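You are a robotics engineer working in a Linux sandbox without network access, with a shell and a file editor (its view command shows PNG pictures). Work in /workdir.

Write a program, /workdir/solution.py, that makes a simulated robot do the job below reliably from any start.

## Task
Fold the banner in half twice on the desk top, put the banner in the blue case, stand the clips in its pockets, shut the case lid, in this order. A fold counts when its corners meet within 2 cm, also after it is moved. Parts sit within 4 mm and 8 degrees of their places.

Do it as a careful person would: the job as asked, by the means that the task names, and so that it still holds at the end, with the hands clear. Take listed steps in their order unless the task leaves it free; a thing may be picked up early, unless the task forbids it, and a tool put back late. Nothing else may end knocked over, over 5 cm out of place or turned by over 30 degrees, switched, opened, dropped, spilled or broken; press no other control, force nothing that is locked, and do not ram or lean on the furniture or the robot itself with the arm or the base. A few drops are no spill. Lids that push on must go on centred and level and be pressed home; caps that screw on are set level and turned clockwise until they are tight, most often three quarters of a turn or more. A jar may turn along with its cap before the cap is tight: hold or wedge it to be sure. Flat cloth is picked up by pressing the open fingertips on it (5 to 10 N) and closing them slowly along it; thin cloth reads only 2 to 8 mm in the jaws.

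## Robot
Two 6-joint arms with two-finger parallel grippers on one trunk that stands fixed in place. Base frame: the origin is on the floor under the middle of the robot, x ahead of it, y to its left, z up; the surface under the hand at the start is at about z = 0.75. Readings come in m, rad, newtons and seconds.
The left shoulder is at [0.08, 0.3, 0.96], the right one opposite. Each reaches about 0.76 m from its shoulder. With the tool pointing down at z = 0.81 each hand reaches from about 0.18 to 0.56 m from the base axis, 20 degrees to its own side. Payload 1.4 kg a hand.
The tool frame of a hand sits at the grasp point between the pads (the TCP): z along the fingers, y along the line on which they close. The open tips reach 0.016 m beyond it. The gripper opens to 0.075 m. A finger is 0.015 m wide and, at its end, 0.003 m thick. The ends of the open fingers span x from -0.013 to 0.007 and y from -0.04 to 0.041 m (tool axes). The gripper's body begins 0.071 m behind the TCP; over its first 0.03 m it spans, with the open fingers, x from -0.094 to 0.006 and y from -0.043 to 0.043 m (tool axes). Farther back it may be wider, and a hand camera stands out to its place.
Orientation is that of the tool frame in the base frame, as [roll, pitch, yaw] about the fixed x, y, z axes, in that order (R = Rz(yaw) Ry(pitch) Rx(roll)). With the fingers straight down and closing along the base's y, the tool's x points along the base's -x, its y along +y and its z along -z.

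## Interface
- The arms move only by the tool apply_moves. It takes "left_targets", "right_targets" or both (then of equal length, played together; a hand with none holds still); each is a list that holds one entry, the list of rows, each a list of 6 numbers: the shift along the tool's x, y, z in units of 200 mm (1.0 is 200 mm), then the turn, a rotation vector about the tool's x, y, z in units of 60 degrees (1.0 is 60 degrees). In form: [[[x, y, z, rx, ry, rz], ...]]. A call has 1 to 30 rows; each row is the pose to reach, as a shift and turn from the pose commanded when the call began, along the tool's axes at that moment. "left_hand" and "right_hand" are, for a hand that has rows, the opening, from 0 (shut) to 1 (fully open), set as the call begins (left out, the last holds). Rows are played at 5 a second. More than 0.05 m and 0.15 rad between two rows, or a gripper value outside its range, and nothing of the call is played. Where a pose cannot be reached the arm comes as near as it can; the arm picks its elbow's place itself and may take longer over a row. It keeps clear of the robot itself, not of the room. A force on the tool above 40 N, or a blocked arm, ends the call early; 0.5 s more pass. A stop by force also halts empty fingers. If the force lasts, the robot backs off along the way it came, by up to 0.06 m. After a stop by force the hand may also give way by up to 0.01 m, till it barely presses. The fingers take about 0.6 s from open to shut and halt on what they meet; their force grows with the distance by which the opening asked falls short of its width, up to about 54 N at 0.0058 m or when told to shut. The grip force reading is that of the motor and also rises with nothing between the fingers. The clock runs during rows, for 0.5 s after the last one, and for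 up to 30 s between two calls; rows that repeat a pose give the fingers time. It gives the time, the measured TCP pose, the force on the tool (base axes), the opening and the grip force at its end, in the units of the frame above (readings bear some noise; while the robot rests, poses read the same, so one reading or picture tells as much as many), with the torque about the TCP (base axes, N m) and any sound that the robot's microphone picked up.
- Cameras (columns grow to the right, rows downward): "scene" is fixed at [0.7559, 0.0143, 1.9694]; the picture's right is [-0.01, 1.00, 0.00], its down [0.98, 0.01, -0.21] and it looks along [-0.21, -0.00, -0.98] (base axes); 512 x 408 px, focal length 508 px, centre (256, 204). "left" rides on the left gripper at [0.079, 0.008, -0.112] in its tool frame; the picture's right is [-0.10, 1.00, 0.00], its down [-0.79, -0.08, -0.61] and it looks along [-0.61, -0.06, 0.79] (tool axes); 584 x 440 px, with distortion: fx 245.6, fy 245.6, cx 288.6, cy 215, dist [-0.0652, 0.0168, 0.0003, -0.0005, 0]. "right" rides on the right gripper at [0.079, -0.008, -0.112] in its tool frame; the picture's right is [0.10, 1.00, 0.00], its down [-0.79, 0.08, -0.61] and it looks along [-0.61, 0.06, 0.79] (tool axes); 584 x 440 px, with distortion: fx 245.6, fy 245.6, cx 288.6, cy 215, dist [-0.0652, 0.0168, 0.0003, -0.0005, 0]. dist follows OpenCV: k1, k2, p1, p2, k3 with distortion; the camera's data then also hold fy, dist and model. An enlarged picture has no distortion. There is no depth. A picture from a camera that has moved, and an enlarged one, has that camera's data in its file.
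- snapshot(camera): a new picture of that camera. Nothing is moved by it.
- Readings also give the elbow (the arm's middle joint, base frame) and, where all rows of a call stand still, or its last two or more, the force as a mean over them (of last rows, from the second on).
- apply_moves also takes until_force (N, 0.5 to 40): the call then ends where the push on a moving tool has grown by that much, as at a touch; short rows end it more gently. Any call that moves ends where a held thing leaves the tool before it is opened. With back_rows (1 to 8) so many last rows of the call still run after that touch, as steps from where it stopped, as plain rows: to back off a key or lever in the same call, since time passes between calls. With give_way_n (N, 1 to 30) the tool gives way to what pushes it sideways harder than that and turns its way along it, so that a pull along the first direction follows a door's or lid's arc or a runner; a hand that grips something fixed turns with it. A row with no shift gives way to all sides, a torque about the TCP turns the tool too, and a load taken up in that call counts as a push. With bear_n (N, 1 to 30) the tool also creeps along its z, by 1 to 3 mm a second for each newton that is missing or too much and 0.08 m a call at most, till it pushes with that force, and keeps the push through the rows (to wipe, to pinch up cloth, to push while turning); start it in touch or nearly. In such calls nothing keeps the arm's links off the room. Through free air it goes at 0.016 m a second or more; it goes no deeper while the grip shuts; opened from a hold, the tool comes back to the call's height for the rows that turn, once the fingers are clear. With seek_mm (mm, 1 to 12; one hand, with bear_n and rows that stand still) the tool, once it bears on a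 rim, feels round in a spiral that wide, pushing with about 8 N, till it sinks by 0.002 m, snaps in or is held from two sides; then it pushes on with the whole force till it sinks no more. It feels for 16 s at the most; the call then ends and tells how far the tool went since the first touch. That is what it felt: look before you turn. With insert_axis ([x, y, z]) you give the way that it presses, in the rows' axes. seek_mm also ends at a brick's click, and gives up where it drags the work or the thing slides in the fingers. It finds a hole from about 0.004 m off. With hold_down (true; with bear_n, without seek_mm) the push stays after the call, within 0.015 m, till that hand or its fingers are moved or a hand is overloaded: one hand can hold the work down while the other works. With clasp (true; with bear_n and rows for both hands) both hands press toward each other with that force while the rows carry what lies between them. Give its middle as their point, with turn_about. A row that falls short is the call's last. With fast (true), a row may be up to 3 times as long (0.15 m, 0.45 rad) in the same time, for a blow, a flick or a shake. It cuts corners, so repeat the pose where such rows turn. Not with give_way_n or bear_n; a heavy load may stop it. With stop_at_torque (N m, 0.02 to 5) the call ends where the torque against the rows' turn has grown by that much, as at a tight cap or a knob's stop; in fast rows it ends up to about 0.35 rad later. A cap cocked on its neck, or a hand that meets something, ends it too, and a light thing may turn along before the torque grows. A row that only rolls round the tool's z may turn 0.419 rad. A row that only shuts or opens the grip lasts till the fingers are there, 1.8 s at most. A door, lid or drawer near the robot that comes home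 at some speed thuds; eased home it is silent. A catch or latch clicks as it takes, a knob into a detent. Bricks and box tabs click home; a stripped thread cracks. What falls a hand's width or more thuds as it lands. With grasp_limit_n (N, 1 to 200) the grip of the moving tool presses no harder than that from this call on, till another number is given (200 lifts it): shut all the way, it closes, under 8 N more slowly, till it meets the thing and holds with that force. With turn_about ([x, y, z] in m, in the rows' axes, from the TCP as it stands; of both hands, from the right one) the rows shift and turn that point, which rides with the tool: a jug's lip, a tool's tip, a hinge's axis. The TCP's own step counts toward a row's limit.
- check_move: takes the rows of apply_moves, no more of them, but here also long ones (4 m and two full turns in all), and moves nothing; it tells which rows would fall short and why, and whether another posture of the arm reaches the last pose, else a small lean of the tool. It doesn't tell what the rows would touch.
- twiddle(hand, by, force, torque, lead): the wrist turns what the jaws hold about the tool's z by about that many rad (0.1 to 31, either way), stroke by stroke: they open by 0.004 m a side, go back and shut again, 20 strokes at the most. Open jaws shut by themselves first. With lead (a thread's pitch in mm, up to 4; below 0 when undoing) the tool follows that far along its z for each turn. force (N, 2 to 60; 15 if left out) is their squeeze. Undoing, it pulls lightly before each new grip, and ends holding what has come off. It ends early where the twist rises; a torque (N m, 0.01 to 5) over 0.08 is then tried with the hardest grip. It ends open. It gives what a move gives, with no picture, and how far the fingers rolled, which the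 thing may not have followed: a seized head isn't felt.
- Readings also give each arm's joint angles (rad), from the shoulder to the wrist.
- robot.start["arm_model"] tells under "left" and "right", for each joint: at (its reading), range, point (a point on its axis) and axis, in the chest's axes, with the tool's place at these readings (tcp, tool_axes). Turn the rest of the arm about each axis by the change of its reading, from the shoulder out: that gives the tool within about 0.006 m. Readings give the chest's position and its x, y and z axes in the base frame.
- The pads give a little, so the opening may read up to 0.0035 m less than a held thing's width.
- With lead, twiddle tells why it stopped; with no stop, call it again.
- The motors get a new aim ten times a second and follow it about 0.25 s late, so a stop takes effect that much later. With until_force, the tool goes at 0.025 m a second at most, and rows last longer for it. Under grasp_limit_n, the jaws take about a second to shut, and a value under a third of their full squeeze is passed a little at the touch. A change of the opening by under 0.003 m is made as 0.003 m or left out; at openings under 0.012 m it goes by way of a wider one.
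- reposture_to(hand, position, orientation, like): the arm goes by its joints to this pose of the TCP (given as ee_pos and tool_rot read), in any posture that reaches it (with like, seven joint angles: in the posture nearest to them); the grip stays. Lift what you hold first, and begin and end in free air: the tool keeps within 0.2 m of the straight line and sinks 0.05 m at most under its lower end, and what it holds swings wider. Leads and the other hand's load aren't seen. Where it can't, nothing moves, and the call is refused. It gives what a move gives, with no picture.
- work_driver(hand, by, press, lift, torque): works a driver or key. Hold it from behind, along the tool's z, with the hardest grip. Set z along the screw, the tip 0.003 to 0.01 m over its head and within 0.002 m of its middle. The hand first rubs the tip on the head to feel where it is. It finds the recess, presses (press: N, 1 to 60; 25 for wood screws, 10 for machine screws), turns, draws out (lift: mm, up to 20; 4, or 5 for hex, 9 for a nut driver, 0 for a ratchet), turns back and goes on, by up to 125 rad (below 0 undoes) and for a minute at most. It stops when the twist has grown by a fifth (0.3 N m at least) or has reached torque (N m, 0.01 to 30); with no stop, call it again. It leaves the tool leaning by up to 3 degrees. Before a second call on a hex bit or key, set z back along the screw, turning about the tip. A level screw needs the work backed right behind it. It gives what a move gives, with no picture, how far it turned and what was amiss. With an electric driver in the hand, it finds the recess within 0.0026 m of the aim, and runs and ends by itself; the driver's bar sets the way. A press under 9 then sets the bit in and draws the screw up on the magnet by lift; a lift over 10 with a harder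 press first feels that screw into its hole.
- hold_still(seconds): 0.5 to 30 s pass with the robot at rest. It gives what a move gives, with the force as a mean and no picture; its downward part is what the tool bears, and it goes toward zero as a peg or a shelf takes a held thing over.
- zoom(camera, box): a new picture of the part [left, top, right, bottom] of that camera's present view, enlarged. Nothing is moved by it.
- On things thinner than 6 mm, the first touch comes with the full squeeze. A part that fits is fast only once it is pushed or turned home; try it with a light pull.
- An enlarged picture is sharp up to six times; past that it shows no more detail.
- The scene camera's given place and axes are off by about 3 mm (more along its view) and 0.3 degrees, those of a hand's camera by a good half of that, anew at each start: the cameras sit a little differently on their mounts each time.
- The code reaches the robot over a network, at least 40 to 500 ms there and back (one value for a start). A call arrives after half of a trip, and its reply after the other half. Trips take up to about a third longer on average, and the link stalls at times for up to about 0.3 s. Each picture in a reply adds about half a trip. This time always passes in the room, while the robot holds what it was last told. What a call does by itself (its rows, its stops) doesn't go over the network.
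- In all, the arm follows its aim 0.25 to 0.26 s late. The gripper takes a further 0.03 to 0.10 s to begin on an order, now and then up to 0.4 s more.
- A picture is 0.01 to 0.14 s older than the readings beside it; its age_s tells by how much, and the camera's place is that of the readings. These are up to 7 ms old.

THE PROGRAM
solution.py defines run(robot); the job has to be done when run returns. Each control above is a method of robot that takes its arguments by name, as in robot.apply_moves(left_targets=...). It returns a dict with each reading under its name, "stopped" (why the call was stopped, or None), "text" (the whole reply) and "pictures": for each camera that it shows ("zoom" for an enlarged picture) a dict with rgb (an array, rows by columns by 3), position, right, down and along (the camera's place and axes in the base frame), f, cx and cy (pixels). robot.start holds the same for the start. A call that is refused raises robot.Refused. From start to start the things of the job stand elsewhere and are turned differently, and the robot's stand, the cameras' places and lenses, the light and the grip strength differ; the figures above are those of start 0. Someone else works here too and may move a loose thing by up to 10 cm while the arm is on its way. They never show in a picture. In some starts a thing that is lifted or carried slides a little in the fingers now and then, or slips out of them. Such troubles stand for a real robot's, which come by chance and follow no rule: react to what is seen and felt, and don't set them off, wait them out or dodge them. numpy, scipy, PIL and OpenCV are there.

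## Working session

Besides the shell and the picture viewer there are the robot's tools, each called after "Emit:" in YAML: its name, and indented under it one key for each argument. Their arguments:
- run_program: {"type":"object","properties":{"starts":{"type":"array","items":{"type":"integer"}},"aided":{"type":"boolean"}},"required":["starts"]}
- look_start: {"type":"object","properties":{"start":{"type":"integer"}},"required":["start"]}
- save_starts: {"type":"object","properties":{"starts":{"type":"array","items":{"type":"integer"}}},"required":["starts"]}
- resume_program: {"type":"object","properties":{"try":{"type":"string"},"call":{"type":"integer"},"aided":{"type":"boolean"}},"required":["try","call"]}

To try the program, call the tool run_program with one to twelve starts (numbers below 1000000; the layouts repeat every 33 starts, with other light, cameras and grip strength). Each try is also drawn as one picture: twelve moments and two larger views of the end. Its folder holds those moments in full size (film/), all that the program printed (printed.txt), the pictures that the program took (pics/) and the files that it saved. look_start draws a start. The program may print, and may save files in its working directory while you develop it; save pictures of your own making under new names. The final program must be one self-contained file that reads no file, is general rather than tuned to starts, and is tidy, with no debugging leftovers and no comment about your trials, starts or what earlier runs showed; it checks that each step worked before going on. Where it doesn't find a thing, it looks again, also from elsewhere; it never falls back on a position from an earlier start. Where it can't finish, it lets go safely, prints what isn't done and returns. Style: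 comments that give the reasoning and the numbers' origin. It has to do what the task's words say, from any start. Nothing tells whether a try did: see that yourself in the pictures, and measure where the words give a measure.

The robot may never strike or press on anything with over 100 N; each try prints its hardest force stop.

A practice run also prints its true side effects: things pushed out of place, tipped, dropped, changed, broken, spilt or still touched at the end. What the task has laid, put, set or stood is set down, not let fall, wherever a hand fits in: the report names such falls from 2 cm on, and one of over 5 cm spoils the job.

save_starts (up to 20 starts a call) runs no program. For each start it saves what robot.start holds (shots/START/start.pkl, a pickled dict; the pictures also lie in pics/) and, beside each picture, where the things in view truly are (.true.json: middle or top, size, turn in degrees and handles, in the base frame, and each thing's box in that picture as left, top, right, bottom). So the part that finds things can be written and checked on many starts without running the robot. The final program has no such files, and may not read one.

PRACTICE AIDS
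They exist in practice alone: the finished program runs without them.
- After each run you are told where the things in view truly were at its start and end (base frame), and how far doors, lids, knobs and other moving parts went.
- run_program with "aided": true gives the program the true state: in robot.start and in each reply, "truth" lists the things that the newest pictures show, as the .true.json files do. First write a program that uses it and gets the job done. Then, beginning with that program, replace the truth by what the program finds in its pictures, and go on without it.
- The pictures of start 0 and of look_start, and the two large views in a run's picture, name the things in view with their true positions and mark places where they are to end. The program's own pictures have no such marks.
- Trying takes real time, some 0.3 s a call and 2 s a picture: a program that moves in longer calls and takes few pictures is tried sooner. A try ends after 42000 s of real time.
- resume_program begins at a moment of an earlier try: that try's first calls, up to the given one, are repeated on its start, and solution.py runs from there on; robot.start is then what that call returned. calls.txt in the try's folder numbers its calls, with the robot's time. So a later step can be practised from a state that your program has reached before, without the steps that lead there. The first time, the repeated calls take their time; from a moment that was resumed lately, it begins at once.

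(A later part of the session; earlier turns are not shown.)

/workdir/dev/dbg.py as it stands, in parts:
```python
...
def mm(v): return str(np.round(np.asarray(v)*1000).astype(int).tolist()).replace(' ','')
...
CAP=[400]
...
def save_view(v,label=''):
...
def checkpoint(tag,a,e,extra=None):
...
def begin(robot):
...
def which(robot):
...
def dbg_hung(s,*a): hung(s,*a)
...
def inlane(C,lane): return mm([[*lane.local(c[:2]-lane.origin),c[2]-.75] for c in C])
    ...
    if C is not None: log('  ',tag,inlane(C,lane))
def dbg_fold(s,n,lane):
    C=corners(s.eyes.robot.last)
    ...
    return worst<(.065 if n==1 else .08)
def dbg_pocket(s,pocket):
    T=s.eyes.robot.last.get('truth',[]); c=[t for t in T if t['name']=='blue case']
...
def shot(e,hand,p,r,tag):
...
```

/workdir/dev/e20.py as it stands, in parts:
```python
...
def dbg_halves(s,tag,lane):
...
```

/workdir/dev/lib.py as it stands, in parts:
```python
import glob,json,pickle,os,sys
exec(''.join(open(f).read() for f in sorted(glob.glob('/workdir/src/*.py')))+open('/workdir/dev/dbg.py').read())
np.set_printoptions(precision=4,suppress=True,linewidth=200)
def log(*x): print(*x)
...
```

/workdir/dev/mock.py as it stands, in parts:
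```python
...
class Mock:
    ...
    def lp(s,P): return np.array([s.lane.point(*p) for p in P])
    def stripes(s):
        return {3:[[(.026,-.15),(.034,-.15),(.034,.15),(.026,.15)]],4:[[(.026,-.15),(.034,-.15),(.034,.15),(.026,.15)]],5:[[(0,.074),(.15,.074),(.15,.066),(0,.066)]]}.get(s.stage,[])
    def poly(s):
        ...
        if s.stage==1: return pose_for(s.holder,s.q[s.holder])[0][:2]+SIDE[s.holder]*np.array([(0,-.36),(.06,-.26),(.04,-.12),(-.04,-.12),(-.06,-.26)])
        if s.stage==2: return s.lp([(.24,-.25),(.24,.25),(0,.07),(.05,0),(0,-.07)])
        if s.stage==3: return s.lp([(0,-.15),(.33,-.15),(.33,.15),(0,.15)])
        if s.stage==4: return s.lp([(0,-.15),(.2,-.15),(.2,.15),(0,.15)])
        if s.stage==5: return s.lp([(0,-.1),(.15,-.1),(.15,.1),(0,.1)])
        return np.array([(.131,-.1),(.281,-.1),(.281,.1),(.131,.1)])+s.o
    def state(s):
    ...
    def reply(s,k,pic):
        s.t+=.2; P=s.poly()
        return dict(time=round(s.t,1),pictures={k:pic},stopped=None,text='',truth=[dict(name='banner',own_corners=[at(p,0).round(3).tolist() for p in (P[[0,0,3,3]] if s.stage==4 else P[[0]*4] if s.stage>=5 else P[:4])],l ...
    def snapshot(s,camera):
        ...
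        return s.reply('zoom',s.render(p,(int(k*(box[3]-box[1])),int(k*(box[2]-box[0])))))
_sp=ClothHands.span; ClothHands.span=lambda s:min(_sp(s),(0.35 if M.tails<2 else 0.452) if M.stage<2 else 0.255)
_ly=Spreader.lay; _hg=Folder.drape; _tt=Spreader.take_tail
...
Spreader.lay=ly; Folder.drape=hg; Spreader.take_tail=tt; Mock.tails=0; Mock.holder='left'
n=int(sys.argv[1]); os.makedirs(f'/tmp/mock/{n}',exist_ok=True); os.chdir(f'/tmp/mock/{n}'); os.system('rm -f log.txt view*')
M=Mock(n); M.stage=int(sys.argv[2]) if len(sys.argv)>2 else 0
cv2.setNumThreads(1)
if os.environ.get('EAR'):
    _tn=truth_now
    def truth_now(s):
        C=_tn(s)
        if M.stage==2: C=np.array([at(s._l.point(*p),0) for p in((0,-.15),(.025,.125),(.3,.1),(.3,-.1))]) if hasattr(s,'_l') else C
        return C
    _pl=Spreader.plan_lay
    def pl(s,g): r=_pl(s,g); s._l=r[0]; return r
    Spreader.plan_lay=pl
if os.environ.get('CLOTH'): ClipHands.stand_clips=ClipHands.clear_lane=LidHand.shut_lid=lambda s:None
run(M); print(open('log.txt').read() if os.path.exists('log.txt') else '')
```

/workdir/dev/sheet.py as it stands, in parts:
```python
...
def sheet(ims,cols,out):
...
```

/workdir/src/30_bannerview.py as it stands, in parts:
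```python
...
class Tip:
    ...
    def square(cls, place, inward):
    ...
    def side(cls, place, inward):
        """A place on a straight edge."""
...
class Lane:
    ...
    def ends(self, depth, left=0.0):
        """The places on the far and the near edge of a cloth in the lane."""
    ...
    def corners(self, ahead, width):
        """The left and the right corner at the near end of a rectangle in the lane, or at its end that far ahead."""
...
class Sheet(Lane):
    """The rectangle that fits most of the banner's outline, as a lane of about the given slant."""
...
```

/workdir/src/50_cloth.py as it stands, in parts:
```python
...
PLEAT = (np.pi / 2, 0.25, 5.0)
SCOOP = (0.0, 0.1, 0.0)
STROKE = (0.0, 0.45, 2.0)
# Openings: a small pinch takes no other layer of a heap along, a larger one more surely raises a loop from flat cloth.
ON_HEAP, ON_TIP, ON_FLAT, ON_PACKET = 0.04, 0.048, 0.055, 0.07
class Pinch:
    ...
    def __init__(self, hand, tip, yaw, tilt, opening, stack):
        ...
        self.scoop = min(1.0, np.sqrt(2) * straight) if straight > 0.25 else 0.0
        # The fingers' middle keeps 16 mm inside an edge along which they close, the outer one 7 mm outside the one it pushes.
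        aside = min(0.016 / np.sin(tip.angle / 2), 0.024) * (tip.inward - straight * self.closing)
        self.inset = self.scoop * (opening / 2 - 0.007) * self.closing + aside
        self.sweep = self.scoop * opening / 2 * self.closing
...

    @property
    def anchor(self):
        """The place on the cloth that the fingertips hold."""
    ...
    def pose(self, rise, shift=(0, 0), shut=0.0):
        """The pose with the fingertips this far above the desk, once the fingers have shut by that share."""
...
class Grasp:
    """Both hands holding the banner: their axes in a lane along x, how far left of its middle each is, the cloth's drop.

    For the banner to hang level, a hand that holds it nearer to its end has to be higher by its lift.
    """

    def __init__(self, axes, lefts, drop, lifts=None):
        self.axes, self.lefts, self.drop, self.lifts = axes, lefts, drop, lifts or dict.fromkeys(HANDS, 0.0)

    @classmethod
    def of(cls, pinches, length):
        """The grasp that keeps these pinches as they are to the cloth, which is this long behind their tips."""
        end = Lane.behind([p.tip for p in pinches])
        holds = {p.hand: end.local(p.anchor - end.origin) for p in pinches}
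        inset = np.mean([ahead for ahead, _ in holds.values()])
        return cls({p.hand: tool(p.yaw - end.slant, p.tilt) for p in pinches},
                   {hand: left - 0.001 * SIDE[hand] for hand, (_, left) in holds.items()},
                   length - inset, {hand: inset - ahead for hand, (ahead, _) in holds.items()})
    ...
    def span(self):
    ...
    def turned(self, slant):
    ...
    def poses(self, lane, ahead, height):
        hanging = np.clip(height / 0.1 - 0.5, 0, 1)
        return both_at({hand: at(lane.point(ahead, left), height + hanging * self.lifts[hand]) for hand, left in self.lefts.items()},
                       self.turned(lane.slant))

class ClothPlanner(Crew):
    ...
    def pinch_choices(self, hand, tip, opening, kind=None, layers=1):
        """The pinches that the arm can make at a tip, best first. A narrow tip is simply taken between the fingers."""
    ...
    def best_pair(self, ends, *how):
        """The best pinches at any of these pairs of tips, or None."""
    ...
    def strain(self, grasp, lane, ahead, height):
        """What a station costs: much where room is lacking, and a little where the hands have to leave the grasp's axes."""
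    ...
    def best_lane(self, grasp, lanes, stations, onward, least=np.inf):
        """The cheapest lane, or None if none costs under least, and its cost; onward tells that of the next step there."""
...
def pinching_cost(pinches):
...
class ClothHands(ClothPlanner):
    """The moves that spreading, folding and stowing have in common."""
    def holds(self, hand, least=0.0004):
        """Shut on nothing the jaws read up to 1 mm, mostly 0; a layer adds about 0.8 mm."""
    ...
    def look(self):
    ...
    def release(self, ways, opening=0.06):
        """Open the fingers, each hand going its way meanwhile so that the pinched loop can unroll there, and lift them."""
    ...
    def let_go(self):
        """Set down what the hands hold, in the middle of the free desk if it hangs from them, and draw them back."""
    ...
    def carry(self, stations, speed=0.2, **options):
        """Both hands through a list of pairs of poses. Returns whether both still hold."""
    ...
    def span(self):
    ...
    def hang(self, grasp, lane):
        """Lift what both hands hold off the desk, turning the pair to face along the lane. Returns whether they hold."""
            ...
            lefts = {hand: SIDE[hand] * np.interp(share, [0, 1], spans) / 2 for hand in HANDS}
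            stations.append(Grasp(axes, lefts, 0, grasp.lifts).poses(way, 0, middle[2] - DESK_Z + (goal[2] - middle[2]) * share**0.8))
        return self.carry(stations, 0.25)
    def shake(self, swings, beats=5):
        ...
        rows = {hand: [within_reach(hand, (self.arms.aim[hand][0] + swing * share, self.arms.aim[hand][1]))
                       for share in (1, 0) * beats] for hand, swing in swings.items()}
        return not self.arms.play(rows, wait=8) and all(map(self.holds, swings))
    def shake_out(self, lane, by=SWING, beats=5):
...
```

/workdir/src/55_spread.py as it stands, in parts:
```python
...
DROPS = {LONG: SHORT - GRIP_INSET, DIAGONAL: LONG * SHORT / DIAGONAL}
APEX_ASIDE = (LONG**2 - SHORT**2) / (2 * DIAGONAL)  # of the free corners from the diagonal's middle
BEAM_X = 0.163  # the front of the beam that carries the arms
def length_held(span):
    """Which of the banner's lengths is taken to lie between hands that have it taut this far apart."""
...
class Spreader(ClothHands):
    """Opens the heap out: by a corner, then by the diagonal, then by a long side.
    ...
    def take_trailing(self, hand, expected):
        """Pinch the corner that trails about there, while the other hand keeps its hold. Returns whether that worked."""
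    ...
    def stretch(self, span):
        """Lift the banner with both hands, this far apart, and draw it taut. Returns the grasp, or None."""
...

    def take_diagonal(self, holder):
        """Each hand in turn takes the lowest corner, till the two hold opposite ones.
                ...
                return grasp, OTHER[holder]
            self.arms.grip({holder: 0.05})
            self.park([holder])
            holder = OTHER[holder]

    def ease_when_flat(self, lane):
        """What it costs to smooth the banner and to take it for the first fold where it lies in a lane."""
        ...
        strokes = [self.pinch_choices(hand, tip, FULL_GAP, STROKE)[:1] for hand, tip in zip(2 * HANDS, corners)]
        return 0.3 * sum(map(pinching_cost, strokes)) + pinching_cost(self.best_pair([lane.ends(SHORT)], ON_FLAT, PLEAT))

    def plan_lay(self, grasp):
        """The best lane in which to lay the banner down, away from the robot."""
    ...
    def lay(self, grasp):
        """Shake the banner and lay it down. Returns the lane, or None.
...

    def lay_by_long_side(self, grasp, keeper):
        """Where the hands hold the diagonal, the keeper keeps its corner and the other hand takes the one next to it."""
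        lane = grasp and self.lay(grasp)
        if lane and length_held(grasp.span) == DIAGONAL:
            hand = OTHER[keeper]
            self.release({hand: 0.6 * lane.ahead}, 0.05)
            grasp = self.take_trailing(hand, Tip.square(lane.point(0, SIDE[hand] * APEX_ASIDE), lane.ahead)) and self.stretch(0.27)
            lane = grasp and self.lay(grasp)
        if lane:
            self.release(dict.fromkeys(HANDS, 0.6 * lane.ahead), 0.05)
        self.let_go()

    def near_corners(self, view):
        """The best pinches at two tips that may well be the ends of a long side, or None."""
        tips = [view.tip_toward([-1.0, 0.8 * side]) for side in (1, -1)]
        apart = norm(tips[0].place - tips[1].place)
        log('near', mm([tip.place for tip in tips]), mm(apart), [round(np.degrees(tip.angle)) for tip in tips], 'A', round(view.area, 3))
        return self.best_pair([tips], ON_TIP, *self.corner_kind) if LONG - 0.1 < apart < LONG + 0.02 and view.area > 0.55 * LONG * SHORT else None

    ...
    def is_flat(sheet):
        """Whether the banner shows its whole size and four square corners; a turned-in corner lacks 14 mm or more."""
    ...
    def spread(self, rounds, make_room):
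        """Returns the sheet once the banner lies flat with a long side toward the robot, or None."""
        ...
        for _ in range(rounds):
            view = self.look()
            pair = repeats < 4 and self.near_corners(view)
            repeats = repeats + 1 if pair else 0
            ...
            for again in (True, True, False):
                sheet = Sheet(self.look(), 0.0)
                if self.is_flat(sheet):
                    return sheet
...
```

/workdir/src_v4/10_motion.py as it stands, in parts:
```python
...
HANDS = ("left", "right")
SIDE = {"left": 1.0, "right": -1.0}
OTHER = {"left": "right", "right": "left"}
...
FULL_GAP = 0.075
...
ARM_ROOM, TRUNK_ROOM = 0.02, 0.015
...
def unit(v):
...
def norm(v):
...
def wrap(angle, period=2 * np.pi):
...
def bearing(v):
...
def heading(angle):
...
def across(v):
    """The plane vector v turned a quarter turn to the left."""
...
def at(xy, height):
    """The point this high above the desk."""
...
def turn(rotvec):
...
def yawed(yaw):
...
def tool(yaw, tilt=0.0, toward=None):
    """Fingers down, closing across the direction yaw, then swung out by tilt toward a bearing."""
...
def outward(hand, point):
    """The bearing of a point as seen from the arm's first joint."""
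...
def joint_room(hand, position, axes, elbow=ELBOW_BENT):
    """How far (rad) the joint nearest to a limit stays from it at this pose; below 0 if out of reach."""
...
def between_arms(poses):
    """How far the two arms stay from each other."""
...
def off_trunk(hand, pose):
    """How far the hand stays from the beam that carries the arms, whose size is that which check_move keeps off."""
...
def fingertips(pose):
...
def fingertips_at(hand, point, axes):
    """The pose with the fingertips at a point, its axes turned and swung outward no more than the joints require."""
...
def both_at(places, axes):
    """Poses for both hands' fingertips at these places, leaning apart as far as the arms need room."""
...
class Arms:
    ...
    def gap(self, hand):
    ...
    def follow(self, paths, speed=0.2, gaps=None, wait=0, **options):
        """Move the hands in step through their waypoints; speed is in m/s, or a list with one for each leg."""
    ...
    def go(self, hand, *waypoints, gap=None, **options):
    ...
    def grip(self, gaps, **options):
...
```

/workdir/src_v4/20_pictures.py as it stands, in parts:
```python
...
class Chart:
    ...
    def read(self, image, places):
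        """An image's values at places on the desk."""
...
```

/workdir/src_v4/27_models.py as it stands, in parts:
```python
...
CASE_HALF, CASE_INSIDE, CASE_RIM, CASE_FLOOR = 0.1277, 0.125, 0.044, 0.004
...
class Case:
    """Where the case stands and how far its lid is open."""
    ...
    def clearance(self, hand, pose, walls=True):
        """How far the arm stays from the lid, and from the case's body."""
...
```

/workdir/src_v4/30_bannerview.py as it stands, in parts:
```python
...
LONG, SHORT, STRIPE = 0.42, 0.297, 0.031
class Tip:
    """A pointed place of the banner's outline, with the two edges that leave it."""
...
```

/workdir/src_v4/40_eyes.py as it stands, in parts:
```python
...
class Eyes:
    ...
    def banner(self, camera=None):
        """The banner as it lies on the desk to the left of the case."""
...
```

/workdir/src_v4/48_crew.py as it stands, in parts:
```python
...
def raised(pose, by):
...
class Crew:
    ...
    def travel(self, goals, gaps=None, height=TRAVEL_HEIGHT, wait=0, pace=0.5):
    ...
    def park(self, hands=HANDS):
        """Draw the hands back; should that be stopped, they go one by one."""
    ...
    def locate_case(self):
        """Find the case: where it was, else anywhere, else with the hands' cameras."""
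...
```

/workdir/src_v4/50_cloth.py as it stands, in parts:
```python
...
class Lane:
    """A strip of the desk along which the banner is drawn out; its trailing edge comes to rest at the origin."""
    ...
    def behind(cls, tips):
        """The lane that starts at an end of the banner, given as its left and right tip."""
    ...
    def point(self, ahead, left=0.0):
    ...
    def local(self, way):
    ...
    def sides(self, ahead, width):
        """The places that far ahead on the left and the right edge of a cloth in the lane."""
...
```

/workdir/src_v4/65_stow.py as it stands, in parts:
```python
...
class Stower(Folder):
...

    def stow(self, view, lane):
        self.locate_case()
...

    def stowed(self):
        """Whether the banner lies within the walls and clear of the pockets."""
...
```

```bash
cd /workdir; cat > src/60_fold.py <<'E'
# ---------------------------------------------------------------------------------------------
# Folding
# ---------------------------------------------------------------------------------------------

OVERDRAW = 0.03  # the folded banner is drawn on by this much once it lies, which pulls it straight


def draping(drop):
    """Ahead and height from the hang till the crease is down. The lower edges graze the desk, so they trail instead of tucking under."""
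    return [(-0.05 - OVERDRAW, drop + 0.03), (-0.01 - OVERDRAW, drop - 0.015), (0.5 * drop, 0.45 * drop), (drop - 0.015, 0.025), (drop, 0.012)]


class Folder(Spreader):
    """Each fold: pinch a pleat on its line and lift it, so that both halves hang down alike, then lay them down.

    The corners are never gripped: they hang free and trail side by side.
    """

    def fold_once(self, sheet):
        """Long side onto long side, with a hand at each end of the crease. Returns the strip if the corners meet, else None."""
        pinches = self.best_pair([sheet.sides(SHORT / 2, sheet.width)], ON_FLAT, PLEAT)
        if pinches and self.pinch(pinches, flat=True):
            grasp = Grasp.of(pinches, (SHORT - ON_FLAT) / 2)
            stations = draping(grasp.drop)
            lanes = self.lanes((LONG, LONG), SHORT / 2, [0.0], (0.07, 0.1, 0.13))
            lane = self.best_lane(grasp, lanes, [stations[-1], stations[0]], lambda lane: 3 * norm(lane.origin - sheet.origin))[0]
            log('plan', [(mm(p.tip.place), round(np.degrees(p.yaw)), p.tilt) for p in pinches], mm(lane.origin))
            if (self.hang(grasp, Lane(lane.point(-0.015), lane.slant)) and (dbg_halves(self, 'hung', lane) or
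                    self.shake_out(lane, 0.05, self.beats)) and self.carry([grasp.poses(lane, *station) for station in stations], 0.1)):
                self.release(dict.fromkeys(HANDS, lane.ahead), 0.04)
        self.let_go()
        strip = Sheet(self.look(), 0.0)
        return strip if dbg_fold(self, 1, strip) else None

    def packet_pinch(self, tip):
        """The right hand's best pinch at the middle of the packet's side, with the packet to the fingers' left, or None."""
        return next((p for p in self.pinch_choices("right", tip, ON_PACKET, SCOOP, 4) if p.closing @ across(heading(p.yaw)) > 0), None)

    def plan_second_fold(self, strip):
        """The pinch at the strip's very middle, the lane to lay it in and the hand's poses there; or None."""
        tip = Tip.side(strip.point(strip.depth / 2 - PLEAT_INSET), strip.ahead)
        pinch = min((p for hand in HANDS for p in self.pinch_choices(hand, tip, ON_FLAT, MIDDLE, 2)), key=lambda p: p.cost, default=None)
        if pinch is None:
            return None

        def poses(lane):
            axes = tool(pinch.yaw + lane.slant + np.pi / 2 - strip.slant, pinch.tilt)
            return [fingertips_at(pinch.hand, at(lane.point(ahead), height), axes) for ahead, height in draping((LONG - ON_FLAT) / 2)]

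        def cost(lane):
            path, onward = poses(lane), self.packet_pinch(lane.ends(LONG / 2)[0])
            lacks = [0.03 - self.case.clearance(pinch.hand, path[-1])] + [0.1 * (0.05 - joint_room(pinch.hand, *pose)) for pose in path]
            return (lane.cost + 200 * np.maximum(lacks, 0).sum() + 3 * np.arccos(-path[-1][1][2, 2])
                    + pinching_cost(onward and [onward]) + 2 * abs(lane.point(LONG / 2)[0] - self.case.place[0]))

        lane = min(self.lanes((SHORT / 2, SHORT / 2), LONG / 2, (-np.pi / 2, -1.3, -1.05), (0.04, 0.08, 0.12)), key=cost)
        log('plan', pinch.hand, mm(tip.place), round(np.degrees(pinch.yaw)), pinch.tilt, mm(lane.origin), round(lane.slant, 2), round(cost(lane), 1))
        return pinch, lane, poses(lane)

    def fold_again(self, strip):
        """One end of the strip onto the other; it is narrow enough to hang straight from one hand.

        Returns the packet if the corners meet, else None.
        """
        arms, plan = self.arms, self.plan_second_fold(strip)
        if plan is None:
            return None
        pinch, lane, path = plan
        hand = pinch.hand
        if self.pinch([pinch], flat=True):
            lifted = fingertips_at(hand, at(pinch.anchor, LONG / 2 + 0.03), arms.aim[hand][1])
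            if not (arms.go(hand, lifted, raised(path[0], 0.02), speed=0.12, wait=8) or dbg_single(self, hand, lane) or arms.go(hand, *path, speed=0.1)):
                self.release({hand: lane.ahead}, 0.04)
        self.let_go()
        packet = Sheet(self.look(), lane.slant)
        return packet if dbg_fold(self, 2, packet) else None
E
python3 - <<'E'
p='/workdir/src/50_cloth.py'; s=open(p).read()
s=s.replace("STROKE = (0.0, 0.45, 2.0)\n","MIDDLE = (np.pi / 2, 0.1, 0.0)\nSTROKE = (0.0, 0.45, 2.0)\nPLEAT_INSET = 0.016  # the fingers' middle keeps this far inside an edge along which they close\n")
s=s.replace("        # The fingers' middle keeps 16 mm inside an edge along which they close, the outer one 7 mm outside the one it pushes.\n        aside = min(0.016 / np.sin(tip.angle / 2), 0.024) * (tip.inward - straight * self.closing)\n",
"        aside = min(PLEAT_INSET / np.sin(tip.angle / 2), 0.024) * (tip.inward - straight * self.closing)\n        # The outer finger starts 7 mm outside the edge that it pushes.\n")
s=s.replace('''    For the banner to hang level, a hand that holds it nearer to its end has to be higher by its lift.
''','').replace('''how far left of its middle each is, the cloth's drop.

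    """''','''how far left of its middle each is, the cloth's drop."""''')
s=s.replace('''    def __init__(self, axes, lefts, drop, lifts=None):
        self.axes, self.lefts, self.drop, self.lifts = axes, lefts, drop, lifts or dict.fromkeys(HANDS, 0.0)''','''    def __init__(self, axes, lefts, drop):
        self.axes, self.lefts, self.drop = axes, lefts, drop''')
i=s.index("    @classmethod\n    def of(cls, pinches, length)"); j=s.index("    @property\n    def span")
s=s[:i]+'''    @classmethod
    def of(cls, pinches, drop):
        """The grasp that keeps these pinches as they are to the cloth."""
        end = Lane.behind([p.tip for p in pinches])
        return cls({p.hand: tool(p.yaw - end.slant, p.tilt) for p in pinches},
                   {p.hand: (p.anchor - end.origin) @ end.left - 0.001 * SIDE[p.hand] for p in pinches}, drop)

'''+s[j:]
s=s.replace('''        hanging = np.clip(height / 0.1 - 0.5, 0, 1)
        return both_at({hand: at(lane.point(ahead, left), height + hanging * self.lifts[hand]) for hand, left in self.lefts.items()},
                       self.turned(lane.slant))''','''        return both_at({hand: at(lane.point(ahead, left), height) for hand, left in self.lefts.items()}, self.turned(lane.slant))''')
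s=s.replace("Grasp(axes, lefts, 0, grasp.lifts)","Grasp(axes, lefts, 0)")
s=s.replace("for share in (1, 0) * beats]","for share in (1, 0) * beats or (0,)]")
open(p,'w').write(s)
p='/workdir/src/55_spread.py'; s=open(p).read()
s=s.replace("pinching_cost(self.best_pair([lane.ends(SHORT)], ON_FLAT, PLEAT))","pinching_cost(self.best_pair([lane.sides(SHORT / 2, LONG)], ON_FLAT, PLEAT))")
open(p,'w').write(s)
p='/workdir/src/65_stow.py'; s=open(p).read()
i=s.index("    def stow(self"); j=s.index("    def stowed(self)")
s=s[:i]+'''    def stow(self, packet):
        """The packet's lane leads toward the case, with the crease ahead. Returns whether it is in."""
        self.locate_case()
        arms, case = self.arms, self.case
        pinch = self.packet_pinch(packet.ends(packet.depth)[0])
        log('STOW', pinch and (mm(pinch.tip.place), pinch.tilt))
        if pinch is None or not self.pinch([pinch]):
            return False
        dbg_hung(self, 'lifted')
        # Where the fingers are when the packet's middle is at the case's; the pinched loop is shorter by what it stands up.
        rest = LONG / 4 - (pinch.anchor - packet.origin) @ packet.ahead

        def station(y, height):
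            return fingertips_at("right", case.point([BAY_X, y, height]), yawed(case.yaw) @ turn([0.2, 0, 0]) @ tool(0, 0.25))

        start = case.local(at(pinch.anchor, 0))[1]
        path = [station(max(start - 0.04, 0.19), 0.08), station(0.14, 0.095), station(0.08, 0.09), station(0.02, 0.065), station(rest - 0.01, 0.055)]
        if arms.go("right", *path, speed=0.1, wait=1) or not self.holds("right"):
            return False
        dbg_hung(self, 'over')
        arms.go("right", station(rest, CASE_FLOOR + 0.012), speed=0.05)
        self.release({"right": -0.8 * across(heading(case.yaw))})
        self.park()
        return self.stowed()

'''+s[j:]
open(p,'w').write(s)
E
cat > dev/feas2.py <<'E'
import os,time
os.environ["OMP_NUM_THREADS"]=os.environ["OPENBLAS_NUM_THREADS"]="1"
exec(open('/workdir/dev/lib.py').read())
from types import SimpleNamespace as NS
def one(c):
    global log
    out=[]; log=lambda *x:out.append(' '.join(map(str,x)))
    case=Case(c[1],c[0],0); s=Stower(NS(),NS(case=case,first_case=case)); t=time.time(); s.flat_lane=None
    g=Grasp({h:tool(-0.3*SIDE[h]) for h in HANDS},{h:SIDE[h]*.185 for h in HANDS},DROPS[LONG])
    lane=s.plan_lay(g); t1=time.time(); lane.depth=SHORT
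    b=s.edge-lane.origin[0]; gap=b-min((s.edge-BEAM_X)*.6,.05)
    out[-1]+=' strain '+str([round(float(s.strain(g,lane,*st)),1) for st in ((gap,g.drop+.04),(gap,g.drop-.08),(g.drop,.012))])+' strokes '+str([round(float(pinching_cost(s.pinch_choices(h,t,FULL_GAP,STROKE)[:1])),1) for h,t in zip(3*HANDS,lane.corners(0,LONG)+lane.corners(SHORT,LONG)+[lane.ends(SHORT,k*LONG/6)[0] for k in(1,-1)])])
    P=s.best_pair([lane.sides(SHORT/2,LONG)],ON_FLAT,PLEAT)
    if P:
        G=Grasp.of(P,.12); st=draping(.12); l,co=s.best_lane(G,s.lanes((LONG,LONG),SHORT/2,[0.],(.07,.1,.13)),[st[-1],st[0]],lambda k:3*norm(k.origin-lane.origin))
        log([(round(np.degrees(p.yaw)),p.tilt) for p in P],mm(l.origin),round(co,1)); l.depth=SHORT/2; s.plan_second_fold(l)
    return f"{c} cpu {t1-t:.0f} {time.time()-t1:.0f} "+'\n  '.join(out)
from multiprocessing import Pool
for r in Pool(2).map(one,[(-.515,.435),(-.465,.485),(-.315,.435),(-.265,.385),(-.265,.485),(-.215,.435),(-.215,.485),(-.165,.385),(-.165,.435),(-.115,.435)],1): print(r)
E
python3 dev/feas2.py
```

```text
(-0.515, 0.435) cpu 3 1 lane [295,-32] 0.0 cost 1.8 strain [0.2, 0.0, 0.7] strokes [0.3, 0.2, 0.7, 0.7, 1.2, 0.8]
  [(-90, 0), (90, 0)] [330,-32] 0.1
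  plan right [388,-32] 0 0 [372,10] -1.3 0.3
(-0.465, 0.485) cpu 2 1 lane [345,-12] 0.0 cost 2.5 strain [0.1, 0.0, 1.2] strokes [0.2, 0.2, 1.0, 1.0, 2.4, 2.4]
  [(-90, 0), (90, 0)] [380,-12] 0.1
  plan right [438,-12] 0 0.15 [422,30] -1.3 0.7
(-0.315, 0.435) cpu 2 1 lane [295,108] 0.0 cost 1.9 strain [0.2, 0.0, 0.7] strokes [0.1, 0.3, 0.8, 1.0, 0.4, 2.1]
  [(90, 0), (90, 0)] [330,108] 0.1
  plan left [388,108] 0 0 [372,150] -1.3 0.3
(-0.265, 0.385) cpu 2 1 lane [265,158] 0.0 cost 1.5 strain [0.2, 0.0, 0.5] strokes [0.1, 0.3, 0.2, 1.0, 0.3, 2.0]
  [(90, 0), (90, 0)] [300,158] 0.1
  plan left [358,158] 0 0 [334,167] -1.05 0.3
(-0.265, 0.485) cpu 1 1 lane [345,158] 0.0 cost 3.4 strain [0.1, 0.0, 1.5] strokes [0.1, 0.3, 1.4, 2.0, 2.2, 10.0]
  [(90, 0), (90, 0.15)] [380,158] 0.1
  plan left [438,158] 0 0 [424,188] -1.57 0.6
(-0.215, 0.435) cpu 2 1 lane [295,238] 0.0 cost 2.9 strain [0.2, 0.0, 1.1] strokes [0.0, 0.3, 0.8, 1.2, 0.3, 10.0]
  [(90, 0), (90, 0.3)] [330,238] 0.1
  plan left [388,238] 0 0 [414,208] -1.57 0.5
(-0.215, 0.485) cpu 1 1 lane [345,238] 0.0 cost 4.3 strain [0.2, 0.0, 1.7] strokes [0.1, 0.3, 1.7, 1.9, 2.0, 10.0]
  [(90, 0), (90, 0.45)] [380,238] 0.1
  plan left [438,238] 0 0 [424,208] -1.57 0.6
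(-0.165, 0.385) cpu 1 1 lane [265,288] 0.0 cost 2.6 strain [0.2, 0.0, 1.1] strokes [0.0, 0.3, 0.4, 1.2, 0.3, 10.0]
  [(90, 0), (90, 0.3)] [300,288] 0.1
  plan left [358,288] 0 0 [384,258] -1.57 0.5
(-0.165, 0.435) cpu 1 1 lane [295,288] 0.0 cost 3.6 strain [0.2, 0.0, 1.4] strokes [0.0, 0.3, 0.8, 1.9, 0.3, 10.0]
  [(90, 0), (90, 0.45)] [330,288] 0.1
  plan left [388,288] 0 0 [374,258] -1.57 0.6
(-0.115, 0.435) cpu 1 1 lane [295,308] 0.0 cost 10.6 strain [0.2, 0.0, 5.9] strokes [0.0, 0.3, 1.2, 10.0, 0.3, 10.0]
  [(90, 0), (90, 0.45)] [330,308] 0.1
  plan left [388,308] 0 0 [374,308] -1.57 0.9
```

```bash
cd /workdir; python3 - <<'E'
p='/workdir/src/55_spread.py'; s=open(p).read()
i=s.index("    def lay_by_long_side("); j=s.index("    def near_corners(")
s=s[:i]+'''    def lay_by_long_side(self, grasp, keeper):
        """Till the hands hold a long side, the keeper keeps its corner and the other hand takes a new one."""
        for _ in range(3):
            if grasp and grasp.span < self.least_long:
                self.leave_to(keeper)
                grasp, keeper = self.take_diagonal(keeper)
            lane = grasp and self.lay(grasp)
            if not lane:
                break
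            if length_held(grasp.span) == LONG:
                self.release(dict.fromkeys(HANDS, 0.6 * lane.ahead), 0.05)
                break
            keeper = OTHER[keeper]
            self.release({keeper: 0.6 * lane.ahead}, 0.05)
            grasp = self.take_trailing(keeper, Tip.square(lane.point(0, SIDE[keeper] * APEX_ASIDE), lane.ahead)) and self.stretch(0.27)
        self.let_go()

'''+s[j:]
s=s.replace('''            self.arms.grip({holder: 0.05})
            self.park([holder])
            holder = OTHER[holder]
''','''            holder = OTHER[holder]
            self.leave_to(holder)
''')
s=s.replace('''    def take_diagonal(self, holder):''','''    def leave_to(self, holder):
        """The other hand lets go of the hanging banner."""
        self.arms.grip({OTHER[holder]: 0.05})
        self.park([OTHER[holder]])

    def take_diagonal(self, holder):''')
s=s.replace('''        return self.best_pair([tips], ON_TIP, *self.corner_kind) if LONG - 0.1 < apart < LONG + 0.02 and view.area > 0.55 * LONG * SHORT else None''',
'''        return (dbg_kind(self, tips, view) or self.best_pair([tips], ON_TIP)) if LONG - 0.1 < apart < LONG + 0.02 and view.area > 0.55 * LONG * SHORT else None''')
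s=s.replace('''                sheet = Sheet(self.look(), 0.0)
                if self.is_flat(sheet):''','''                sheet = Sheet(self.look(), 0.0); sheet = dbg_sheet(self, sheet, again)
                if self.is_flat(sheet):''')
s=s.replace("            view = self.look()\n            pair = repeats","            view = self.look(); self.least_long = SHORT + 0.01\n            pair = repeats")
open(p,'w').write(s)
p='/workdir/dev/dbg.py'; s=open(p).read()
i=s.index("def dbg_fold(s,n,lane):"); j=s.index("def dbg_pocket(")
s=s[:i]+'''def truth_now(s):
    s.eyes.robot.snapshot(camera='scene'); return corners(s.eyes.robot.last)
def dbg_halves(s,tag,lane):
    C=truth_now(s)
    if C is None: return
    m=(fingertips(s.arms.pose('left'))+fingertips(s.arms.pose('right')))/2
    log('  ',tag,mm([[*lane.local((c-m)[:2]),(c-m)[2]] for c in C]),'span',mm(s.span()))
def dbg_single(s,hand,lane):
    C=truth_now(s); s.eyes.robot.snapshot(camera=hand)
    if C is None: return
    m=fingertips(s.arms.pose(hand)); log('   hung1',mm([[*lane.local((c-m)[:2]),(c-m)[2]] for c in C]),'gap',s.arms.gap(hand))
def dbg_fold(s,n,lane):
    C=corners(s.eyes.robot.last)
    if C is None: return True
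    if n==1:
        i=np.argsort(C[:,:2]@lane.left); e=[]
        for k in (i[2:],i[:2]):
            k=k[np.argsort(C[k,2])]; e.append(C[k[1]]-C[k[0]])
        worst=max(map(norm,e)); log('FOLD1 true',mm(worst),'top-bottom l,r',[mm([*lane.local(x[:2]),x[2]]) for x in e],inlane(C,lane))
    else:
        worst=max(norm(p-q) for p in C for q in C); log('FOLD%d true'%n,mm(worst),inlane(C,lane))
    checkpoint(f'fold{n}',s.arms,s.eyes,(lane.origin,lane.slant))
    return worst<(.045 if n==1 else .08)
def corner_state(s,sheet,tag,shots=True):
    C=corners(s.eyes.robot.last); T=sheet.corners(0,LONG)+sheet.corners(SHORT,LONG); out=[]; bad=[]
    if C is None: return []
    for name,t in zip(('nl','nr','fl','fr'),T):
        i=int(np.argmin(np.linalg.norm(C[:,:2]-t.place,axis=1))); lack=sheet.view.lack(t.place)
        out.append(f'{name}{i}:{1000*lack:.0f}/{1000*norm(C[i,:2]-t.place):.0f}/{1000*(C[i,2]-.75):.0f}')
        if lack>0.009: bad.append((name,t,C[i]))
    log('CORNERS',tag,' '.join(out),'far',mm([sheet.view.lack(sheet.point(SHORT,k*LONG/6)) for k in(1,0,-1)]))
    return bad
'''+s[j:]
open(p,'w').write(s)
E
cat > dev/e22.py <<'E'
def dbg_kind(s,tips,view):
    k=s.kind
    if not k or norm(tips[0].place-tips[1].place)<LONG-0.045 or view.area<.8*LONG*SHORT: return None
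    sh=Sheet(view,0.0); off=(0.06,0.035)[k-1]
    T=[sh.ends(0,side*(sh.width/2-off))[1] for side in (1,-1)]
    pair=s.best_pair([T],*((ON_FLAT,PLEAT),(ON_TIP,(0.0,0.3,3.0)))[k-1])
    log('KIND',k,bool(pair))
    if pair: s.least_long=0.1
    return pair
def chisel(s,sheet,t):
    a=s.arms; mid=sheet.point(SHORT/2); out=unit(t.place-mid); hand='left' if (t.place-mid)@sheet.left>0 else 'right'; oth=OTHER[hand]
    lack=sheet.view.lack(t.place); start=t.place-out*min(2*lack+0.025,0.11); end=t.place+0.005*out
    o=outward(hand,end); yaw=o+np.clip(wrap(bearing(out)-o),-1.7,1.7); tilt=0.5*max(0,np.cos(yaw-bearing(out)))
    P=lambda p,z:fingertips_at(hand,at(p,z),tool(yaw,0.5,bearing(out)) if out[0]>0 else tool(o,0.25,bearing(out)))
    for back in (0,0.04,0.08,0.12,None):
        if back is None: log('no chisel'); return
        h=mid-back*out; H=lambda z:fingertips_at(oth,at(h,z),tool(outward(oth,h)))
        if all(between_arms({hand:P(p,z),oth:H(z)})>ARM_ROOM and s.case.clearance(hand,P(p,z))>0.008 and joint_room(hand,*P(p,z))>0.05 and off_trunk(hand,P(p,z))>0.005 for p in(start,end) for z in(0,.04)) and joint_room(oth,*H(0))>0.05: break
    if s.travel({hand:P(start,0.04),oth:H(0.04)},{hand:0,oth:0.05},0.1): return
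    a.follow({hand:[P(start,-0.012)],oth:[H(-0.025)]},0.07); a.go(hand,P(end,-0.01),speed=0.06)
    a.follow({hand:[P(end,0.05)],oth:[H(0.05)]},0.12); s.park(); log('chisel',hand,mm(start),mm(end))
def dbg_sheet(s,sheet,again):
    if sheet.view.area<0.8*LONG*SHORT: return sheet
    bad=corner_state(s,sheet,'pass' if again else 'last')
    for name,t,c in bad: shot2(s.eyes,t,f'{s.arms.state["time"]:.0f} {name}')
    if not again and sheet.width>LONG-0.03:
        over=[t for name,t,c in bad if c[2]>.7525 and sheet.view.lack(t.place)<0.05]
        for t in over[:2]: chisel(s,sheet,t)
        if over:
            sheet=Sheet(s.look(),0.0)
            for name,t,c in corner_state(s,sheet,'chiselled'): shot2(s.eyes,t,f'{s.arms.state["time"]:.0f} {name} ch')
    return sheet
def shot2(e,t,tag):
    global log
    keep,log=log,lambda *x:None
    try: shot(e,'scene',at(t.place+0.03*t.inward,0),0.055,tag)
    finally: log=keep
def dbg_view(v,s): save_view(v,f"{s.arms.state['time']:.0f}")
def main(robot):
    CAP[0]=500
    n=which(robot); a,e=begin(robot)
    clips,cloth=ClipHands(a,e),Stower(a,e)
    S=[0,1,2,4,5,6,7,11,13,16,22,24]; k=S.index(n) if n in S else n
    cloth.kind=k%3; cloth.beats=(0,3)[k%2]; cloth.flat_lane=None
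    log('variant',cloth.kind,cloth.beats)
    for attempt in range(4):
        flat=cloth.spread(8,clips.clear_lane)
        if not flat: break
        checkpoint('flat',a,e)
        strip=cloth.fold_once(flat)
        packet=strip and cloth.fold_again(strip)
        if packet and (a.state['time']>350 or k%4==0):
            log('STOW RESULT',cloth.stow(packet)); break
    cloth.let_go()
E
python3 - <<'E'
p='/workdir/dev/mock.py'; s=open(p).read()
s=s.replace("""        if s.stage==3: return s.lp([(0,-.15),(.33,-.15),(.33,.15),(0,.15)])
        if s.stage==4: return s.lp([(0,-.15),(.2,-.15),(.2,.15),(0,.15)])
        if s.stage==5: return s.lp([(0,-.1),(.15,-.1),(.15,.1),(0,.1)])""","""        if s.stage==3: return s.lp([(0,-.21),(.297,-.21),(.297,.21),(0,.21)] if s.passes>=int(os.environ.get('PASS',1)) else [(0,-.19),(.02,-.21),(.25,-.21),(.297,-.16),(.297,-.1),(.28,-.07),(.297,-.03),(.297,.17),(.26,.21),(0,.21)])
        if s.stage==4: return s.lp([(0,-.21),(.147,-.21),(.147,.21),(0,.21)])
        if s.stage==5: return s.lp([(0,-.074),(.205,-.074),(.205,.074),(0,.074)])""")
s=s.replace("[(.24,-.25),(.24,.25),(0,.07),(.05,0),(0,-.07)]","[(.24,-.25),(.24,.25),(0,.085),(.06,0),(0,-.085)]")
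i=s.index("        return {3:"); j=s.index("\n",i); s=s[:i]+"        return []"+s[j:]
i=s.index("_sp=ClothHands.span"); j=s.index("n=int(sys.argv[1])")
s=s[:i]+'''_sp=ClothHands.span; ClothHands.span=lambda s:min(_sp(s),(0.39 if M.tails<2 else 0.475) if M.stage<2 else 0.38)
_ly=Spreader.lay; _tt=Spreader.take_tail; _sm=Spreader.smooth; _bl=Folder.best_lane; _ps=Folder.plan_second_fold; _rl=Folder.release
def ly(s,grasp):
    r=_ly(s,grasp)
    if r: M.lane=r; M.stage=min(M.stage+1,3); log('MOCK stage',M.stage,'lane',mm(M.lane.origin-M.o),round(M.lane.slant,2))
    return r
def tt(s,h): M.holder=h; M.tails+=1; return _tt(s,h)
def sm(s,sheet): _sm(s,sheet); M.passes+=1
def bl(s,*k): r=_bl(s,*k); M.next=r[0]; return r
def ps(s,*k): r=_ps(s,*k); M.next=r[1]; return r
def rl(s,ways,opening=0.06):
    _rl(s,ways,opening)
    if opening==0.04: M.lane=M.next; M.stage+=1
Spreader.lay=ly; Spreader.take_tail=tt; Spreader.smooth=sm; Folder.best_lane=bl; Folder.plan_second_fold=ps; Folder.release=rl; Mock.tails=Mock.passes=0; Mock.holder='left'
'''+s[j:]
i=s.index("if os.environ.get('EAR'):"); j=s.index("if os.environ.get('CLOTH')")
s=s[:i]+s[j:]
s=s.replace("[at(p,0).round(3).tolist() for p in (P[[0,0,3,3]] if s.stage==4 else P[[0]*4] if s.stage>=5 else P[:4])]","[at(p,0.004).round(3).tolist() for p in (P[[0,0,3,3]] if s.stage==4 else P[[0]*4] if s.stage>=5 else P[[0,2,7,9]] if len(P)==10 else P[:4])]")
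open(p,'w').write(s)
E
dev/b.sh e22; (CLOTH=1 PASS=3 timeout 400 python3 dev/mock.py 1 > /tmp/m1.txt 2>&1 &) ; CLOTH=1 timeout 400 python3 dev/mock.py 13 > /tmp/m2.txt 2>&1; sleep 15; cut -c1-170 /tmp/m2.txt | grep -v "case \|calib\|checkpoint\|pinch" | head -60
```

```text
built
[1.9|2] cal scene [-1.  -0.5  0.2] [ 0.03 -0.05  0.  ] 0.98
[4.8|2] cal right [0.7 0.4 0. ] [-0.03  0.05 -0.01] 1.0
[7.5|2] cal right [-0.   0.1  0. ] [ 0.   -0.01 -0.01] 0.99
[10.6|3] cal right [0.3 0.1 0.3] [ 0.02  0.02 -0.02] 0.99
[16.4|3] cal left [ 0.  -0.2 -0.2] [-0.02 -0.02  0.02] 1.0
[18.3|4] cal left [-0.2  0.1  0.1] [-0.04 -0.01  0.02] 0.98
[20.2|4] cal left [-0.7  0.8 -1.9] [-0.25 -0.17  0.01] 0.94
[23.3|4] variant 2 0
[23.3|4] near [[383,354],[383,354]] 0 [26, 26] A 0.019
[23.3|4] ROUND diagonal
[40.4|5]    single ['[63,59,54,54]']
[43.5|6] trailing r exp [380,115] off [-3,-13] from holder 360 0.2
[62.1|6] taut 382
[62.1|6]    taut ['[49,43,36,36]', '[34,37,45,45]']
[72.1|6]    single ['[63,59,54,54]']
[75.6|7] trailing l exp [380,180] off [0,10] from holder 359 0.1
[95.1|7] taut 467
[95.1|7]    taut ['[36,42,51,51]', '[49,42,35,35]']
[95.1|7] lane [295,325] 0.0 cost 8.3
[100.9|7]    shaken [[0,-11,-32],[-6,-21,-32],[-4,-35,-32],[4,-35,-32]] [117,141,80,243]
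[103.4|7] MOCK near lid right 0.006 [0.53  0.086 0.777]
[108.5|7] MOCK stage 2 lane [35,440] 0.0
[108.5|7] MOCK near lid right 0.002 [0.538 0.087 0.779]
[109.4|7] MOCK near lid right -0.001 [0.546 0.087 0.781]
[110.3|7] MOCK near lid right 0.001 [0.545 0.086 0.793]
[110.3|7] MOCK near lid right 0.003 [0.546 0.087 0.814]
[110.3|7] MOCK near lid right 0.006 [0.545 0.086 0.828]
[111.6|7] TIGHT ROUTE right 0.011 0.002
[115.1|8] trailing r exp [295,239] off [1,0] from holder 397 0.2
[134.9|8] taut 372
[134.9|9]    taut ['[59,44,34,38]', '[43,67,48,43]']
[134.9|10] lane [295,278] 0.0 cost 10.8
[140.5|10]    shaken [[27,-39,-36],[27,11,-36],[3,-5,-36],[9,-14,-36]] [500,291,104,308]
[148.3|10] MOCK stage 3 lane [35,393] 0.0
[155.1|11] sheet [295,278] 0.0 size [298,422] extent [301,424] lack [2,15,26,34] A 0.124
[155.1|11] CORNERS pass nl3:2/1/4 nr0:14/20/4 fl2:24/40/4 fr1:32/47/4 far [0,0,13]
[155.1|11] stroke [('l', '[595,491]', 135, -0.2)]
[166.1|11] stroke [('l', '[600,208]', 90, 0)]
[176.1|11] stroke [('l', '[289,62]', -45, 0)]
[189.8|12] sheet [295,278] -0.0 size [298,422] extent [301,424] lack [2,1,3,1] A 0.127
[189.8|12] CORNERS pass nl3:2/0/4 nr0:1/0/4 fl2:2/0/4 fr1:0/0/4 far [0,0,0]
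[200.3|13] plan [('[443,489]', 90, 0), ('[443,67]', 90, 0.45)] [330,308]
[202.8|13]    hung [[44,-241,-176],[341,-241,-176],[341,179,-176],[44,179,-176]] span 380
[216.4|13] sheet [329,307] -0.0 size [148,421] extent [150,424] lack [3,3,1,2] A 0.063
[216.4|13] FOLD1 true 0 top-bottom l,r ['[0,0,0]', '[0,0,0]'] [[1,-209,4],[1,-209,4],[0,211,4],[0,211,4]]
[216.4|14] plan left [388,307] 0 0 [374,308] -1.57 0.9
[230.6|14]    hung1 [[289,-44,-229],[289,-44,-229],[-131,-44,-229],[-131,-44,-229]] gap 0.002
[241.3|14] sheet [374,308] -1.56 size [206,150] extent [208,151] lack [1,2,1,1] A 0.031
[241.3|14] FOLD2 true 0 [[-1,-74,4],[-1,-74,4],[-1,-74,4],[-1,-74,4]]
[241.3|15] STOW ('[375,102]', 0.15)
[251.8|15]    lifted [[23,-72,-25],[23,-72,-25],[23,-72,-25],[23,-72,-25]] [0,0,0,0]
[257.9|15]    over [[23,-72,-25],[23,-72,-25],[23,-72,-25],[23,-72,-25]] [0,0,0,0]
[265.4|16] STOWED x [-46,105] y [-100,101]
[265.4|16] FOLD3 true 0 [[391,-215,4],[391,-215,4],[391,-215,4],[391,-215,4]]
[265.4|16] STOW RESULT True
```

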